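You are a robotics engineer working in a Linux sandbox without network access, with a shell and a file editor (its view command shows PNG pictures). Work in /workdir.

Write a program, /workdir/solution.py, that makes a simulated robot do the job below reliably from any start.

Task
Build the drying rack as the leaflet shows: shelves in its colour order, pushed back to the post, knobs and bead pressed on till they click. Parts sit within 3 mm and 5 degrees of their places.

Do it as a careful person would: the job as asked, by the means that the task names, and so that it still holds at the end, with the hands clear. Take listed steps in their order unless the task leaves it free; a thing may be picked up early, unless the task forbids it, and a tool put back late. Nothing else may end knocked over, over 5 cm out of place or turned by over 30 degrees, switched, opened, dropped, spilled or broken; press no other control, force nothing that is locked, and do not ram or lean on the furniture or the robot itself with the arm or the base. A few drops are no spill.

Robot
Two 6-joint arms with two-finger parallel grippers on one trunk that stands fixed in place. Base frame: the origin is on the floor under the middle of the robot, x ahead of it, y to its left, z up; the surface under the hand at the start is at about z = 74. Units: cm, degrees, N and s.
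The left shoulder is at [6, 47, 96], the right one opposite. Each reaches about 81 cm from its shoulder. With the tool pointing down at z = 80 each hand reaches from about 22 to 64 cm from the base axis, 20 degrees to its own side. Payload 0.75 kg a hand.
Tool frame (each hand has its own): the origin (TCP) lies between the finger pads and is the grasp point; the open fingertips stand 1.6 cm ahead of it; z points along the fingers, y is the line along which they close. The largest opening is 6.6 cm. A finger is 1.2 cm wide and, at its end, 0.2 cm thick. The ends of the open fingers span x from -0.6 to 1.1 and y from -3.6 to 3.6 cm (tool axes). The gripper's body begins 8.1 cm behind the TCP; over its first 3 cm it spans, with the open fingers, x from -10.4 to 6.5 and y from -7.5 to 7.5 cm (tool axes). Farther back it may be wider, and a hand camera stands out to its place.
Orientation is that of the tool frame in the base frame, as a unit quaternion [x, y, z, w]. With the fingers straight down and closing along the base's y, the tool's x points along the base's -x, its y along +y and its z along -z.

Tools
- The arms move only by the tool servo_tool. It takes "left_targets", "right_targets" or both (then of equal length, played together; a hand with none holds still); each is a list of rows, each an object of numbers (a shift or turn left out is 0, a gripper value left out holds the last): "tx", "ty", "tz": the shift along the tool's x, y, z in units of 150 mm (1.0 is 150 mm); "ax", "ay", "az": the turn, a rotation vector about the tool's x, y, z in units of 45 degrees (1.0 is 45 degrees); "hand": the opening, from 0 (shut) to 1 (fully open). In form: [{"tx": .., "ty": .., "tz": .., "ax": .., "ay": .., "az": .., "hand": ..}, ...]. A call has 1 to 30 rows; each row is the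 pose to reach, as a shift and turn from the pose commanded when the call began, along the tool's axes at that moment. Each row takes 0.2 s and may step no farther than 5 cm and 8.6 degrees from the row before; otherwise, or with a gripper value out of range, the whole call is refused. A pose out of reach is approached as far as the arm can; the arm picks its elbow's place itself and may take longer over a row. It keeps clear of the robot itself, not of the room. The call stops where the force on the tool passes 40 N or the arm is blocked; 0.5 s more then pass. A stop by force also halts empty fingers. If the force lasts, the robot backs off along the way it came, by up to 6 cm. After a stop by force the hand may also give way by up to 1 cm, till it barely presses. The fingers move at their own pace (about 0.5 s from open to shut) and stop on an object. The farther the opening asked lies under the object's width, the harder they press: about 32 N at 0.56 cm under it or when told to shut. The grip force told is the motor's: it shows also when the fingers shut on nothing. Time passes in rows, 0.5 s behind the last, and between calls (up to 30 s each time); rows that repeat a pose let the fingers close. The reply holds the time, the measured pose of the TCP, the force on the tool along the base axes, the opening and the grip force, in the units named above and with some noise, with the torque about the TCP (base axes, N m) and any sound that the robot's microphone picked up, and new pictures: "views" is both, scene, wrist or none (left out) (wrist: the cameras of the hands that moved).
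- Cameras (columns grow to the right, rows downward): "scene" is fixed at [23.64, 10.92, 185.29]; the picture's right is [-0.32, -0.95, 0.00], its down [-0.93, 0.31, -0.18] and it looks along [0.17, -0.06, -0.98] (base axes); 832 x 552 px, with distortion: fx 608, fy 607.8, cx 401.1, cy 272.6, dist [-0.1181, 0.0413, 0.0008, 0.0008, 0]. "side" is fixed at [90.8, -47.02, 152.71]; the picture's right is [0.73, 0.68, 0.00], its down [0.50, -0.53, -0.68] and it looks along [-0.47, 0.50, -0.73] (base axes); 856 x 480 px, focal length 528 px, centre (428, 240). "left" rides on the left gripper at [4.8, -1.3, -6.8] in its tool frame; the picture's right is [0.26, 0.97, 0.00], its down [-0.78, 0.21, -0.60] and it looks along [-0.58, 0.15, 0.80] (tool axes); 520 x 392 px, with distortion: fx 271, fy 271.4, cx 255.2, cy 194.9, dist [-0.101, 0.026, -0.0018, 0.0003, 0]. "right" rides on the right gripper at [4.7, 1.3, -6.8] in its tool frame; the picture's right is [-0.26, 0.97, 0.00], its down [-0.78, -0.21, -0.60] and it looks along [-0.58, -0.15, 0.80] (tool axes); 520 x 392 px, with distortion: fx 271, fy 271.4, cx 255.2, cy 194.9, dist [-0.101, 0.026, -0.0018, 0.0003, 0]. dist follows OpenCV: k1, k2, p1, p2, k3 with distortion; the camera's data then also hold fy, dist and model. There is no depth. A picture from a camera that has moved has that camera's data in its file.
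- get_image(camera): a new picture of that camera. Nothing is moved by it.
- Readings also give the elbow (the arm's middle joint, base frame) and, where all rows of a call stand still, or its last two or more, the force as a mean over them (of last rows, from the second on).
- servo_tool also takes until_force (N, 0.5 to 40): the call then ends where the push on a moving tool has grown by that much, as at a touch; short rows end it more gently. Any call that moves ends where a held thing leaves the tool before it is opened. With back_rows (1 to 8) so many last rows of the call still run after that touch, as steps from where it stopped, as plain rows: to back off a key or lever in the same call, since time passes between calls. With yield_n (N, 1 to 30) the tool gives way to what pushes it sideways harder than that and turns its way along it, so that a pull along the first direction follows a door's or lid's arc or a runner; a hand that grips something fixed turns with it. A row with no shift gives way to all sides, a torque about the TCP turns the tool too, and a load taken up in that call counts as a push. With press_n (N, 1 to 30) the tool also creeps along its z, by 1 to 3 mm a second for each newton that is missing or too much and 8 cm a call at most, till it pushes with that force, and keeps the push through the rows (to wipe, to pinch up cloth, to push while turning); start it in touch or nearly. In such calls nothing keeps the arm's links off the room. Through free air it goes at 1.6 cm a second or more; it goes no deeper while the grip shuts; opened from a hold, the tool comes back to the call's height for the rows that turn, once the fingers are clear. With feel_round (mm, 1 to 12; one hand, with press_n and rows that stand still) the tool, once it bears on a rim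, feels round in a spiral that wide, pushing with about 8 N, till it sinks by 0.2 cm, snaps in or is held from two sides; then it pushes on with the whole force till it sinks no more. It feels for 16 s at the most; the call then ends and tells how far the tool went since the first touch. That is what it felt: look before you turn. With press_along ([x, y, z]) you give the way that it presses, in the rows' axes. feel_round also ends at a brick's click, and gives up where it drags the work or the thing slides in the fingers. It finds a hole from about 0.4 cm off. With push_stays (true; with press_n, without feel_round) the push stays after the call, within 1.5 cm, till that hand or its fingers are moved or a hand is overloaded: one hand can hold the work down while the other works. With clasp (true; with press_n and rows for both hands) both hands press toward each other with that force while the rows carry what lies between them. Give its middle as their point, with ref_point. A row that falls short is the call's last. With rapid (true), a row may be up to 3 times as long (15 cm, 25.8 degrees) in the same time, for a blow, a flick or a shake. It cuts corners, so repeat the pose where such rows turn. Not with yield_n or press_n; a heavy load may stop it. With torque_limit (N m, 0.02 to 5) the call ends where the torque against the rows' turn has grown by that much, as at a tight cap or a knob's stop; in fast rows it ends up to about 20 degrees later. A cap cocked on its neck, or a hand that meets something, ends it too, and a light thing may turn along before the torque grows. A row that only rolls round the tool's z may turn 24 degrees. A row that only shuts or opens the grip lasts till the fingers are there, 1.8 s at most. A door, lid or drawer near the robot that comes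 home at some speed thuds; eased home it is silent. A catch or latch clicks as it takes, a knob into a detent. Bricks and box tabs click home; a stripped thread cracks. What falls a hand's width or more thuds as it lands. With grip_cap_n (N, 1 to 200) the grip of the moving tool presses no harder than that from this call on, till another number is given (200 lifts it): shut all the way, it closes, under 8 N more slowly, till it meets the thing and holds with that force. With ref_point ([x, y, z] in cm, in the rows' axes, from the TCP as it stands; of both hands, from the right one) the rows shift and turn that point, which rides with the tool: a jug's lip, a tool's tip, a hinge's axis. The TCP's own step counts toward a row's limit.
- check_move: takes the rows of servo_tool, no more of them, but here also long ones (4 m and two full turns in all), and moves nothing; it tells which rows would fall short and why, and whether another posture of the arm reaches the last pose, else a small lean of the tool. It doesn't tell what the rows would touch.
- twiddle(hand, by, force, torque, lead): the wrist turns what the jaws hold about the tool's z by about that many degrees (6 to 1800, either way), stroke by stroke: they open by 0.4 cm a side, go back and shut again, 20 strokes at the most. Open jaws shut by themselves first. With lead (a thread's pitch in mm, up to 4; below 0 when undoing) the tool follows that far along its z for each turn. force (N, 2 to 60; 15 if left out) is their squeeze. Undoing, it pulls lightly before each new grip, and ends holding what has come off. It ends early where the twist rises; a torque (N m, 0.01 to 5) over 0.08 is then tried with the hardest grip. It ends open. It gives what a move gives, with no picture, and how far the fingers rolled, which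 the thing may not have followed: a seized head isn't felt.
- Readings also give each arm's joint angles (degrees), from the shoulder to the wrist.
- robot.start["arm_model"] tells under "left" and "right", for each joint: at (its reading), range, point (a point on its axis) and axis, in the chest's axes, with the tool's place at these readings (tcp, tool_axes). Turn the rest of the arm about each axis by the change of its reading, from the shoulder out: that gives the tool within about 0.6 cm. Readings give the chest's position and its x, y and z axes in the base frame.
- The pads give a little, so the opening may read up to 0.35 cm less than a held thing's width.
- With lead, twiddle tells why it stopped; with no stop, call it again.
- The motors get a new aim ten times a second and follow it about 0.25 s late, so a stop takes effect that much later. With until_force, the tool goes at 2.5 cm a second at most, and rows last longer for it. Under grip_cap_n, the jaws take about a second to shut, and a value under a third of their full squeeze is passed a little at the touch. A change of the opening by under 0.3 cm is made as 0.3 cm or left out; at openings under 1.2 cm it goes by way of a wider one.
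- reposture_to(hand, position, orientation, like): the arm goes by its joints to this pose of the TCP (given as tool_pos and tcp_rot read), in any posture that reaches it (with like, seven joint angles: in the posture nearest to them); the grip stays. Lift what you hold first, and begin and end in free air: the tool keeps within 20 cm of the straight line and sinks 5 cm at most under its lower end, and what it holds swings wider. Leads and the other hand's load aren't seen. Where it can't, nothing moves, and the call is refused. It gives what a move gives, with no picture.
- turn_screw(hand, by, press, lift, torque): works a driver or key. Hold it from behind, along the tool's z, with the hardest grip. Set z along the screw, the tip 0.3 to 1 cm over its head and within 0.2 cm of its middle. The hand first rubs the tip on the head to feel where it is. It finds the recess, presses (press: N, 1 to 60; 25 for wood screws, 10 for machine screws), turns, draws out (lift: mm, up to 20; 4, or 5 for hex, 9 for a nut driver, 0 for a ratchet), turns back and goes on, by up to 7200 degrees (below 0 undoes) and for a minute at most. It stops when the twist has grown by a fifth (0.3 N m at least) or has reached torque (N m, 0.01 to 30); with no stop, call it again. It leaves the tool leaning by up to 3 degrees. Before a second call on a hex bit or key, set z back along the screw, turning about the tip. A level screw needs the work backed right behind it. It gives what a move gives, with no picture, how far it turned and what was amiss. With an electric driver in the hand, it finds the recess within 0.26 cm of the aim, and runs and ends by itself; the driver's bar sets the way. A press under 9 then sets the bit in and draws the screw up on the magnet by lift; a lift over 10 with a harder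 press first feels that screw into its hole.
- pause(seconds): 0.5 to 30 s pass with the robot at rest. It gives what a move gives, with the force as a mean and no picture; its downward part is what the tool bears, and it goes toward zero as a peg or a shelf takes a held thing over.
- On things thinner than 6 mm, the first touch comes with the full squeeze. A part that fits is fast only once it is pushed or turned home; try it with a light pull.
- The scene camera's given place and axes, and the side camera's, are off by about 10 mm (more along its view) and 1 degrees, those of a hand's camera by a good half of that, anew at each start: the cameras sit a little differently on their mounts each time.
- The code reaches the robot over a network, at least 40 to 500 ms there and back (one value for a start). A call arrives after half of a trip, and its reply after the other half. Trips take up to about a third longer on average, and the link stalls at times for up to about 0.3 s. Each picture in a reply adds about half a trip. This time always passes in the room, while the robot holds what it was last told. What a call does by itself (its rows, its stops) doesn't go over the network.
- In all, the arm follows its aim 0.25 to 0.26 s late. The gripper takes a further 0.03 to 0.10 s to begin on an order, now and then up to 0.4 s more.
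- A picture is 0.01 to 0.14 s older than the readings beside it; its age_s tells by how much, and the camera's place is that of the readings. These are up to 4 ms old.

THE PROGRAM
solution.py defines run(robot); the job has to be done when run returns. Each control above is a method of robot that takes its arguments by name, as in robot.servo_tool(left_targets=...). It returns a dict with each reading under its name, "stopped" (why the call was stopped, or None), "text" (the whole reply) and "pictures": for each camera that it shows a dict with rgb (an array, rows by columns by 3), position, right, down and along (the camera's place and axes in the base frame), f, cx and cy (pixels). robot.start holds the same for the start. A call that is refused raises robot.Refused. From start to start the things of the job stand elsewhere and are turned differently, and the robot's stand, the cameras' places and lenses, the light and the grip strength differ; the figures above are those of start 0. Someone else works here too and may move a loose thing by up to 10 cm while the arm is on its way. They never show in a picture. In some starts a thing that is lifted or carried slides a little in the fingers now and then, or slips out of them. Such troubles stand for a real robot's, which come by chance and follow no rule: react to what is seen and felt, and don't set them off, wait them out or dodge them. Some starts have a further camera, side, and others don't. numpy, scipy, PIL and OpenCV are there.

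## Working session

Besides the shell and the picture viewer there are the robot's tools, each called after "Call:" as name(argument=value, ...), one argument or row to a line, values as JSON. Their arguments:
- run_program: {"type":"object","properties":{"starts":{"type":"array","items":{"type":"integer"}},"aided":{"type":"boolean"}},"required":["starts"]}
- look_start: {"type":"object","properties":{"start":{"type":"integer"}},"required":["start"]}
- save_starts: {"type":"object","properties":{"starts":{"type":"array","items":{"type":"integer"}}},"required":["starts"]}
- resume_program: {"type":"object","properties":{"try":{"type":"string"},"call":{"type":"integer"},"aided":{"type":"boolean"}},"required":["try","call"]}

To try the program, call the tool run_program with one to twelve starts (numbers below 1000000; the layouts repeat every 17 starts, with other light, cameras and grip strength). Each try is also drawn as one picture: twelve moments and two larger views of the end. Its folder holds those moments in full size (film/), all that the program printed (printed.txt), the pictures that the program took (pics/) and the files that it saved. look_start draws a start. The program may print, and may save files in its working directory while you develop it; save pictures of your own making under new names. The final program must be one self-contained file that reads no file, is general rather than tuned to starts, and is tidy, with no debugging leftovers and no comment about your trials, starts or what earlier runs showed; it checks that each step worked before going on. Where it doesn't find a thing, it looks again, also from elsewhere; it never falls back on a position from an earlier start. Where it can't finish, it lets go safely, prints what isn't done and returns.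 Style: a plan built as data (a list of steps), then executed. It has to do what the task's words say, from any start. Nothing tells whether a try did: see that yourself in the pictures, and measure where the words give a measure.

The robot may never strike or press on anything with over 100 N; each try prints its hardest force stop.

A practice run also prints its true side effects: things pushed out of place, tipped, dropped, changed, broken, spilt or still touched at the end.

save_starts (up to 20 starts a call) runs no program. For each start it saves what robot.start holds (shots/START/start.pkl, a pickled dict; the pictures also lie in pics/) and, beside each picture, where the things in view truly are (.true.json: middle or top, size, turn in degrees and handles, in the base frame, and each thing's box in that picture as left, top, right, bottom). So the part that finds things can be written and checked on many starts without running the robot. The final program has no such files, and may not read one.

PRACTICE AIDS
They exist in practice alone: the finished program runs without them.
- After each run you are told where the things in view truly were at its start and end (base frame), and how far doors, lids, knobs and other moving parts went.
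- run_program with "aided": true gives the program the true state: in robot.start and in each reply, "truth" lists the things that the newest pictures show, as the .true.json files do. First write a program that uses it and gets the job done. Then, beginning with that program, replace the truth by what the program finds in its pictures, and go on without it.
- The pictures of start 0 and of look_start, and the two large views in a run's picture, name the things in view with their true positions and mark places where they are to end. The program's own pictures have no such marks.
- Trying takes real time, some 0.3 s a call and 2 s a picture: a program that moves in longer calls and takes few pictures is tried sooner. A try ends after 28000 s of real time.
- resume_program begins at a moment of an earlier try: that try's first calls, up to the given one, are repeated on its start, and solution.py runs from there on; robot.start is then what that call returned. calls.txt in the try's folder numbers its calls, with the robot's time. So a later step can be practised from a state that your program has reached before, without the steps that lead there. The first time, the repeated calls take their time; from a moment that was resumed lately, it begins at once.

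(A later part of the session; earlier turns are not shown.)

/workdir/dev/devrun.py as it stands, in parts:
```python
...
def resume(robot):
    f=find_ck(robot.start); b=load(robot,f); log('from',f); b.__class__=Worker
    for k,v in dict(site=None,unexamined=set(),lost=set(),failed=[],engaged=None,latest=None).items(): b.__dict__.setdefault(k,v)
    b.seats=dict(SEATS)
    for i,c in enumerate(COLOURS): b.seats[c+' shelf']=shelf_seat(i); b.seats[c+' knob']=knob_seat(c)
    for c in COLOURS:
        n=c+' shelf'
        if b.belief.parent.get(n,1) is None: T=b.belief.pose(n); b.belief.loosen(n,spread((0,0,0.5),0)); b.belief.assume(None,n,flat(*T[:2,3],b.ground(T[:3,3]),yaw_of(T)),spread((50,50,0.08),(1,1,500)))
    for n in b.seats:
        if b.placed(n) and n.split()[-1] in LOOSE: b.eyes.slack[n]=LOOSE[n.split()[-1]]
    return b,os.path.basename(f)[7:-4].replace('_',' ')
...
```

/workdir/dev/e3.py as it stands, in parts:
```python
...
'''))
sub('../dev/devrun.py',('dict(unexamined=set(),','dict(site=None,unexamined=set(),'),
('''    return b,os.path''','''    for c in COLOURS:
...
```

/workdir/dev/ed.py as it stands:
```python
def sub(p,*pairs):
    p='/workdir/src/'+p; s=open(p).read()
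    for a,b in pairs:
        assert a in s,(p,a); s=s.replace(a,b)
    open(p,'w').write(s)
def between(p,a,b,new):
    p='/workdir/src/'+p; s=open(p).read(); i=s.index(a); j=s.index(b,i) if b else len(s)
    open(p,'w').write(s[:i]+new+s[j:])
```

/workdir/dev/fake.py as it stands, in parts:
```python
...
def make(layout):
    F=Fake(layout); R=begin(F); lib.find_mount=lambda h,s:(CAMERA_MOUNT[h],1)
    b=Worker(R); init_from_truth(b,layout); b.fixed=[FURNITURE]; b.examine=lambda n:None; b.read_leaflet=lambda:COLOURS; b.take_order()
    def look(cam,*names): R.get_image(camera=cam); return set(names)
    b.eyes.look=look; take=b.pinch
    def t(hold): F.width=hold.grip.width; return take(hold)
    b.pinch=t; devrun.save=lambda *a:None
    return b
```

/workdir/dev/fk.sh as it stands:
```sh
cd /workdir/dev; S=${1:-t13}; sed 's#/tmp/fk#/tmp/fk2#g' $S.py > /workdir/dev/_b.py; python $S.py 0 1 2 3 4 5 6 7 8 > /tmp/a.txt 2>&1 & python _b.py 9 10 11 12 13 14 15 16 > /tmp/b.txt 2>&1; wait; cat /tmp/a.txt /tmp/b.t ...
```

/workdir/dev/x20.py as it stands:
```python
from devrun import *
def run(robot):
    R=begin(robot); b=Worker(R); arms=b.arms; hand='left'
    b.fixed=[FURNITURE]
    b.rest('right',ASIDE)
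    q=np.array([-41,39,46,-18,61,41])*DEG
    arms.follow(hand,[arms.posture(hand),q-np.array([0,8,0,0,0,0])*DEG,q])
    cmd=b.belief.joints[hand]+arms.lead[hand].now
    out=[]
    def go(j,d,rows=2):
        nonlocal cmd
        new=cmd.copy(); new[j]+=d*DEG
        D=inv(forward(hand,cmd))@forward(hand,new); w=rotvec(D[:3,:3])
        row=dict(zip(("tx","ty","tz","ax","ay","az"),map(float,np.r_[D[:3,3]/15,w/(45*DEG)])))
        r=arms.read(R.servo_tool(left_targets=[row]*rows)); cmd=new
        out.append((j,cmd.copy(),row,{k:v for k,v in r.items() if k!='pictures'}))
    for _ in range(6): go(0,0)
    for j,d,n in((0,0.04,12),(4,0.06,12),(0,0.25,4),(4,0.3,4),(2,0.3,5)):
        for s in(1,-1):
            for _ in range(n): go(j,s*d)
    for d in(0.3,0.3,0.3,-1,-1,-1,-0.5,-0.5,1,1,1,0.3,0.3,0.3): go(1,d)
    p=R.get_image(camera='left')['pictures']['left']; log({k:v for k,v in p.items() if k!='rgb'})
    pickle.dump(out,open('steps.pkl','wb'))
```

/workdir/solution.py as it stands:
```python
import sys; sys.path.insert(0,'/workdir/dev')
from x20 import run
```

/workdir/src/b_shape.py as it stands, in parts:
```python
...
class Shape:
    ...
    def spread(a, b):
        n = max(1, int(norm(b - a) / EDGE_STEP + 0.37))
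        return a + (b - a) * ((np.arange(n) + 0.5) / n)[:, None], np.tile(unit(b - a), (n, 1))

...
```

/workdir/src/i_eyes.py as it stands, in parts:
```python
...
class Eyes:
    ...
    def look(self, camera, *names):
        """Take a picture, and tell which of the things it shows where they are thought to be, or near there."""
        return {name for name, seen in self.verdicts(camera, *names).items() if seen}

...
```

```bash
cd /workdir/dev && cat > p2.py <<'EOF'
from ed import *
sub('../dev/devrun.py',("""    b.seats=dict(SEATS)
""","""    b.seats=dict(SEATS); b.__dict__.setdefault('misses',{n:[] for n in KINDS}); b.eyes.slack['base']=spread((0.7, 0.7, 0.01), (0.05, 0.05, 7))
"""))
sub('../dev/fake.py',("""    b.eyes.look=look; take""","""    b.eyes.look=look; b.eyes.verdicts=lambda cam,*names:{n:True for n in look(cam,*names)}; take"""))
EOF
python p2.py && grep -n "0.75 \* FAINT" ../src/i_eyes.py && time bash fk.sh
```

```text
102:            return None if surprise < 8 and match.support > 0.75 * FAINT else False
0 47s site 45 3 16 [cost 10.8] [green R 0.1 stops 3] [] []
1 67s site 45 3 16 [cost 21.4] [blue L 0.1 stops 3, green R 0.2 stops 3, yellow L 3.5, red R 2.8] [] []
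2 71s site 45 5 8 [cost 14.1] [blue L 0.0 stops 3, blue knob L 4.0 stops 3, blue knob L 5.5, green R 3.2] [] []
3 69s site 45 14 15 [cost 22.0] [R R 3.2, yoke R 1.1 stops 3, bead R 2.8, blue L 0.1 stops 3, green R 0.0 stops 3, green R 2.4, yellow knob L 2.8] [] []
4 71s site 45 5 8 [cost 14.8] [blue L 0.1 stops 3, red R 2.8] [] []
5 52s site 43 -9 -32 [cost 20.1] [post R 4.8, rod L 4.8, blue L 0.0 stops 3, yellow L 2.1] [] []
6 50s site 45 -9 -24 [cost 13.3] [post R 4.2, rod L 2.8] [] []
7 43s site 47 0 8 [cost 15.1] [post L 5.5, blue L 0.2 stops 3] [] []
8 77s site 45 6 8 [cost 22.3] [blue L 0.2 stops 3, green R 0.1 stops 3, yellow L 4.1, red R 0.0 stops 3] [] []
9 53s site 45 0 7 [cost 16.2] [post L 3.5, blue L 0.0 stops 3, yellow L 3.0] [] []
10 52s site 46 0 8 [cost 17.1] [post L 5.5, green R 0.1 stops 3, green knob R 3.1 stops 3, green knob L 3.0, yellow L 2.1] [] []
11 72s site 45 6 7 [cost 17.6] [blue L 0.2 stops 3, yellow L 4.1, red R 0.0 stops 3] [] []
12 38s site 45 0 8 [cost 16.6] [post L 3.6, blue L 3.6, green R 0.1 stops 3, yellow knob L 2.1] [] []
13 49s site 45 0 8 [cost 12.5] [post L 3.6, blue L 0.0 stops 3] [] []
14 56s site 45 -7 -24 [cost 13.7] [post R 2.3, rod L 2.3, blue L 0.0 stops 3, yellow knob L 2.2] [] []
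15 51s site 45 0 8 [cost 18.5] [post L 3.6, blue L 0.0 stops 3, green R 1.9 stops 3] [] []
16 48s site 45 0 8 [cost 15.1] [post L 3.6, blue L 0.9 stops 3] [] []
real	9m9.068s
user	14m34.405s
sys	1m18.254s
```

```bash
cd /workdir && sed -i 's/from [a-z0-9]* import run/from x5 import run/' solution.py && cat solution.py && cp -r src src_bak_039
```

```text
import sys; sys.path.insert(0,'/workdir/dev')
from x5 import run
```

Call:
run_program(
  starts=[62,63,64,65],
)

```text
start 62: the program ran to its end; ended at 1686 s after 1039 calls; force stops 0; side effects: none; picture: runs/039_start62/film.png
truly, at the start (base frame, cm): rack base middle [43.4, 7.0, 75.0], turned 160.0 degrees; side panel middle [49.0, 48.1, 85.4], turned -90.0 degrees; side panel middle [49.0, -34.1, 85.4], turned 90.0 degrees; stop post middle [45.5, 24.5, 82.1], turned -90.0 degrees; yoke middle [51.8, -20.0, 76.0], turned -90.0 degrees; handle rod middle [52.1, 32.9, 76.1], turned 0.0 degrees; slatted shelf middle [32.2, 28.7, 75.5], turned -90.0 degrees; slatted shelf middle [34.2, -38.2, 75.5], turned -3.0 degrees; slatted shelf middle [32.2, 43.3, 75.5], turned -90.0 degrees; slatted shelf middle [32.2, -14.7, 75.5], turned -90.0 degrees; end bead middle [45.1, -10.5, 75.7], turned -180.0 degrees; shelf knob middle [47.4, 38.0, 75.5], turned -103.0 degrees; shelf knob middle [54.0, -7.3, 75.5], turned -46.0 degrees; shelf knob middle [72.5, 32.2, 74.9], turned 45.0 degrees; shelf knob middle [38.9, -25.0, 75.5], turned -81.0 degrees; rack board middle [39.0, -22.0, 75.1], turned -90.0 degrees
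truly, at the end (base frame, cm): rack base middle [45.3, 4.7, 75.0], turned -82.0 degrees; side panel middle [43.8, 10.2, 85.1], turned -82.0 degrees; side panel middle [45.3, -1.0, 85.1], turned 97.0 degrees; stop post middle [51.2, 5.5, 81.7], turned 16.0 degrees; yoke middle [44.6, 4.6, 91.5], turned -83.0 degrees; handle rod middle [44.5, 4.7, 94.1], turned -172.0 degrees; slatted shelf middle [42.5, 4.3, 78.1], turned -83.0 degrees; slatted shelf middle [42.3, 4.3, 81.6], turned -82.0 degrees; slatted shelf middle [42.7, 4.4, 85.1], turned -82.0 degrees; slatted shelf middle [42.5, 4.4, 88.6], turned -83.0 degrees; end bead middle [45.6, -3.4, 94.1], turned -172.0 degrees; shelf knob middle [35.8, 3.4, 82.5], turned -84.0 degrees; shelf knob middle [36.2, 3.4, 86.0], turned 95.0 degrees; shelf knob middle [36.0, 3.6, 89.5], turned 90.0 degrees; rack board middle [39.1, -22.0, 75.1], turned -90.0 degrees
fit the rod: the rod does not go in
slide shelf 1 in: the move was hindered: stopped in row 5 (left hand): the held thing left the tool; the commanded pose is now the measured one

start 63: the program ran to its end; ended at 388 s after 217 calls; force stops 0; side effects: none; picture: runs/039_start63/film.png
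truly, at the start (base frame, cm): rack base middle [55.7, -1.0, 75.0], turned -92.0 degrees; side panel middle [54.3, 38.0, 85.4], turned -88.0 degrees; side panel middle [53.2, -44.5, 85.4], turned 90.0 degrees; stop post middle [51.4, 14.3, 82.1], turned -88.0 degrees; yoke middle [56.0, -30.4, 76.0], turned -90.0 degrees; handle rod middle [57.7, 22.9, 76.1], turned 2.0 degrees; slatted shelf middle [38.0, 18.2, 75.5], turned -88.0 degrees; slatted shelf middle [36.4, -39.8, 75.5], turned -90.0 degrees; slatted shelf middle [38.5, 36.3, 75.5], turned -148.0 degrees; slatted shelf middle [34.9, -20.5, 75.5], turned 1.0 degrees; end bead middle [49.3, -20.9, 75.7], turned -180.0 degrees; shelf knob middle [59.1, 11.1, 75.5], turned -125.0 degrees; shelf knob middle [43.8, -21.2, 75.5], turned -125.0 degrees; shelf knob middle [75.3, 36.0, 74.9], turned -13.0 degrees; shelf knob middle [49.4, -39.6, 75.5], turned 121.0 degrees; rack board middle [44.6, 25.7, 75.1], turned -88.0 degrees
truly, at the end (base frame, cm): rack base middle [45.9, -0.6, 75.0], turned -91.0 degrees; side panel middle [45.2, 5.1, 85.1], turned -91.0 degrees; side panel middle [44.9, -6.3, 85.1], turned 89.0 degrees; stop post middle [51.4, 14.3, 82.1], turned -88.0 degrees; yoke middle [56.0, -30.4, 76.0], turned -90.0 degrees; handle rod middle [57.7, 22.9, 76.1], turned 2.0 degrees; slatted shelf middle [38.0, 18.2, 75.5], turned -88.0 degrees; slatted shelf middle [36.4, -39.8, 75.5], turned -90.0 degrees; slatted shelf middle [38.5, 36.3, 75.5], turned -148.0 degrees; slatted shelf middle [34.9, -20.5, 75.5], turned 1.0 degrees; end bead middle [49.3, -20.9, 75.7], turned -180.0 degrees; shelf knob middle [59.1, 11.1, 75.5], turned -125.0 degrees; shelf knob middle [43.8, -21.2, 75.5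], turned -125.0 degrees; shelf knob middle [75.3, 36.0, 74.9], turned -13.0 degrees; shelf knob middle [49.4, -39.6, 75.5], turned 121.0 degrees
fit the post: the post cannot be taken to its place as it lies
fit the post: the post cannot be taken to its place as it lies
fit the post: the post cannot be taken to its place as it lies
fit the post: the post cannot be taken to its place as it lies
fit the post: the post cannot be taken to its place as it lies
fit the post: the post cannot be taken to its place as it lies
fit the post: the post cannot be taken to its place as it lies
fit the post: the post cannot be taken to its place as it lies
fit the post: the post cannot be taken to its place as it lies
fit the post: the post cannot be taken to its place as it lies
failed fit the post

start 64: the program ran to its end; ended at 396 s after 274 calls; force stops 0; side effects: none; picture: runs/039_start64/film.png
truly, at the start (base frame, cm): rack base middle [50.4, -1.1, 75.0], turned -80.0 degrees; side panel middle [54.0, 38.1, 85.4], turned -90.0 degrees; side panel middle [54.0, -44.1, 85.4], turned 90.0 degrees; stop post middle [50.5, 14.5, 82.1], turned -90.0 degrees; yoke middle [56.8, -30.0, 76.0], turned -90.0 degrees; handle rod middle [57.1, 22.9, 76.1], turned 0.0 degrees; slatted shelf middle [37.2, 18.7, 75.5], turned -90.0 degrees; slatted shelf middle [36.1, -47.6, 75.5], turned 164.0 degrees; slatted shelf middle [36.7, 37.4, 75.5], turned -10.0 degrees; slatted shelf middle [37.5, -21.4, 75.5], turned 96.0 degrees; end bead middle [50.1, -20.5, 75.7], turned -180.0 degrees; shelf knob middle [58.7, 34.6, 75.5], turned -99.0 degrees; shelf knob middle [49.3, -25.0, 75.5], turned -65.0 degrees; shelf knob middle [51.6, 33.8, 75.5], turned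 -142.0 degrees; shelf knob middle [48.4, -37.5, 75.5], turned -13.0 degrees; rack board middle [44.0, -32.0, 75.1], turned -90.0 degrees
truly, at the end (base frame, cm): rack base middle [45.2, -0.6, 75.0], turned -83.0 degrees; side panel middle [43.7, 5.0, 85.1], turned -83.0 degrees; side panel middle [45.2, -6.3, 85.1], turned 98.0 degrees; stop post middle [43.6, 11.9, 75.7], turned -64.0 degrees; yoke middle [56.8, -30.0, 76.0], turned -90.0 degrees; handle rod middle [57.1, 22.9, 76.1], turned 0.0 degrees; slatted shelf middle [37.2, 18.7, 75.5], turned -90.0 degrees; slatted shelf middle [36.1, -47.6, 75.5], turned 164.0 degrees; slatted shelf middle [36.7, 37.4, 75.5], turned -10.0 degrees; slatted shelf middle [37.5, -21.4, 75.5], turned 96.0 degrees; end bead middle [50.1, -20.5, 75.7], turned -180.0 degrees; shelf knob middle [58.7, 34.6, 75.5], turned -99.0 degrees; shelf knob middle [49.3, -25.0, 75.5], turned -65.0 degrees; shelf knob middle [51.6, 33.8, 75.5], turned -141.0 degrees; shelf knob middle [48.4, -37.5, 75.5], turned -13.0 degrees
fit the post: the post does not go in
fit the post: the post is not where it was
fit the post: the post cannot be taken to its place as it lies
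fit the post: the post cannot be taken to its place as it lies
fit the post: the post cannot be taken to its place as it lies
fit the post: the post cannot be taken to its place as it lies
fit the post: the post cannot be taken to its place as it lies
fit the post: the post cannot be taken to its place as it lies
fit the post: the post cannot be taken to its place as it lies
fit the post: the post cannot be taken to its place as it lies
failed fit the post

start 65: the program ran to its end; ended at 1233 s after 690 calls; force stops 0; side effects: none; picture: runs/039_start65/film.png
truly, at the start (base frame, cm): rack base middle [45.8, -9.8, 75.0], turned 0.0 degrees; side panel middle [49.0, 33.1, 85.4], turned -90.0 degrees; side panel middle [49.0, -49.1, 85.4], turned 90.0 degrees; stop post middle [45.5, 9.5, 82.1], turned -90.0 degrees; yoke middle [51.8, -35.0, 76.0], turned -90.0 degrees; handle rod middle [52.1, 17.9, 76.1], turned 0.0 degrees; slatted shelf middle [32.2, 13.7, 75.5], turned -90.0 degrees; slatted shelf middle [28.8, -41.7, 75.5], turned 175.0 degrees; slatted shelf middle [34.6, 35.9, 75.6], turned -16.0 degrees; slatted shelf middle [29.1, -18.8, 75.4], turned -179.0 degrees; end bead middle [45.1, -25.5, 75.7], turned -180.0 degrees; shelf knob middle [66.1, 19.4, 74.9], turned 2.0 degrees; shelf knob middle [39.7, -29.3, 75.5], turned 130.0 degrees; shelf knob middle [71.7, 21.1, 74.9], turned 59.0 degrees; shelf knob middle [40.8, -53.1, 74.9], turned -37.0 degrees; rack board middle [39.0, 21.0, 75.1], turned -90.0 degrees
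truly, at the end (base frame, cm): rack base middle [44.7, -6.0, 75.0], turned -112.0 degrees; side panel middle [46.1, -0.4, 85.1], turned -112.0 degrees; side panel middle [41.9, -10.9, 85.1], turned 68.0 degrees; stop post middle [50.0, -8.1, 81.7], turned 12.0 degrees; yoke middle [44.0, -5.7, 91.5], turned 68.0 degrees; handle rod middle [44.0, -5.5, 94.1], turned 158.0 degrees; slatted shelf middle [42.0, -4.9, 78.1], turned -111.0 degrees; slatted shelf middle [42.1, -4.8, 81.6], turned -112.0 degrees; slatted shelf middle [42.0, -4.9, 85.1], turned -112.0 degrees; slatted shelf middle [41.8, -4.8, 88.6], turned -111.0 degrees; end bead middle [41.0, -13.2, 94.1], turned 158.0 degrees; shelf knob middle [35.9, -2.5, 79.0], turned 11.0 degrees; shelf knob middle [36.0, -2.4, 82.5], turned -25.0 degrees; shelf knob middle [36.0, -2.5, 86.0], turned 96.0 degrees; shelf knob middle [35.8, -2.4, 89.5], turned -115.0 degrees; rack board middle [39.0, 21.0, 75.1], turned -90.0 degrees
slide shelf 3 in: the yellow shelf cannot be taken to its place as it lies
```

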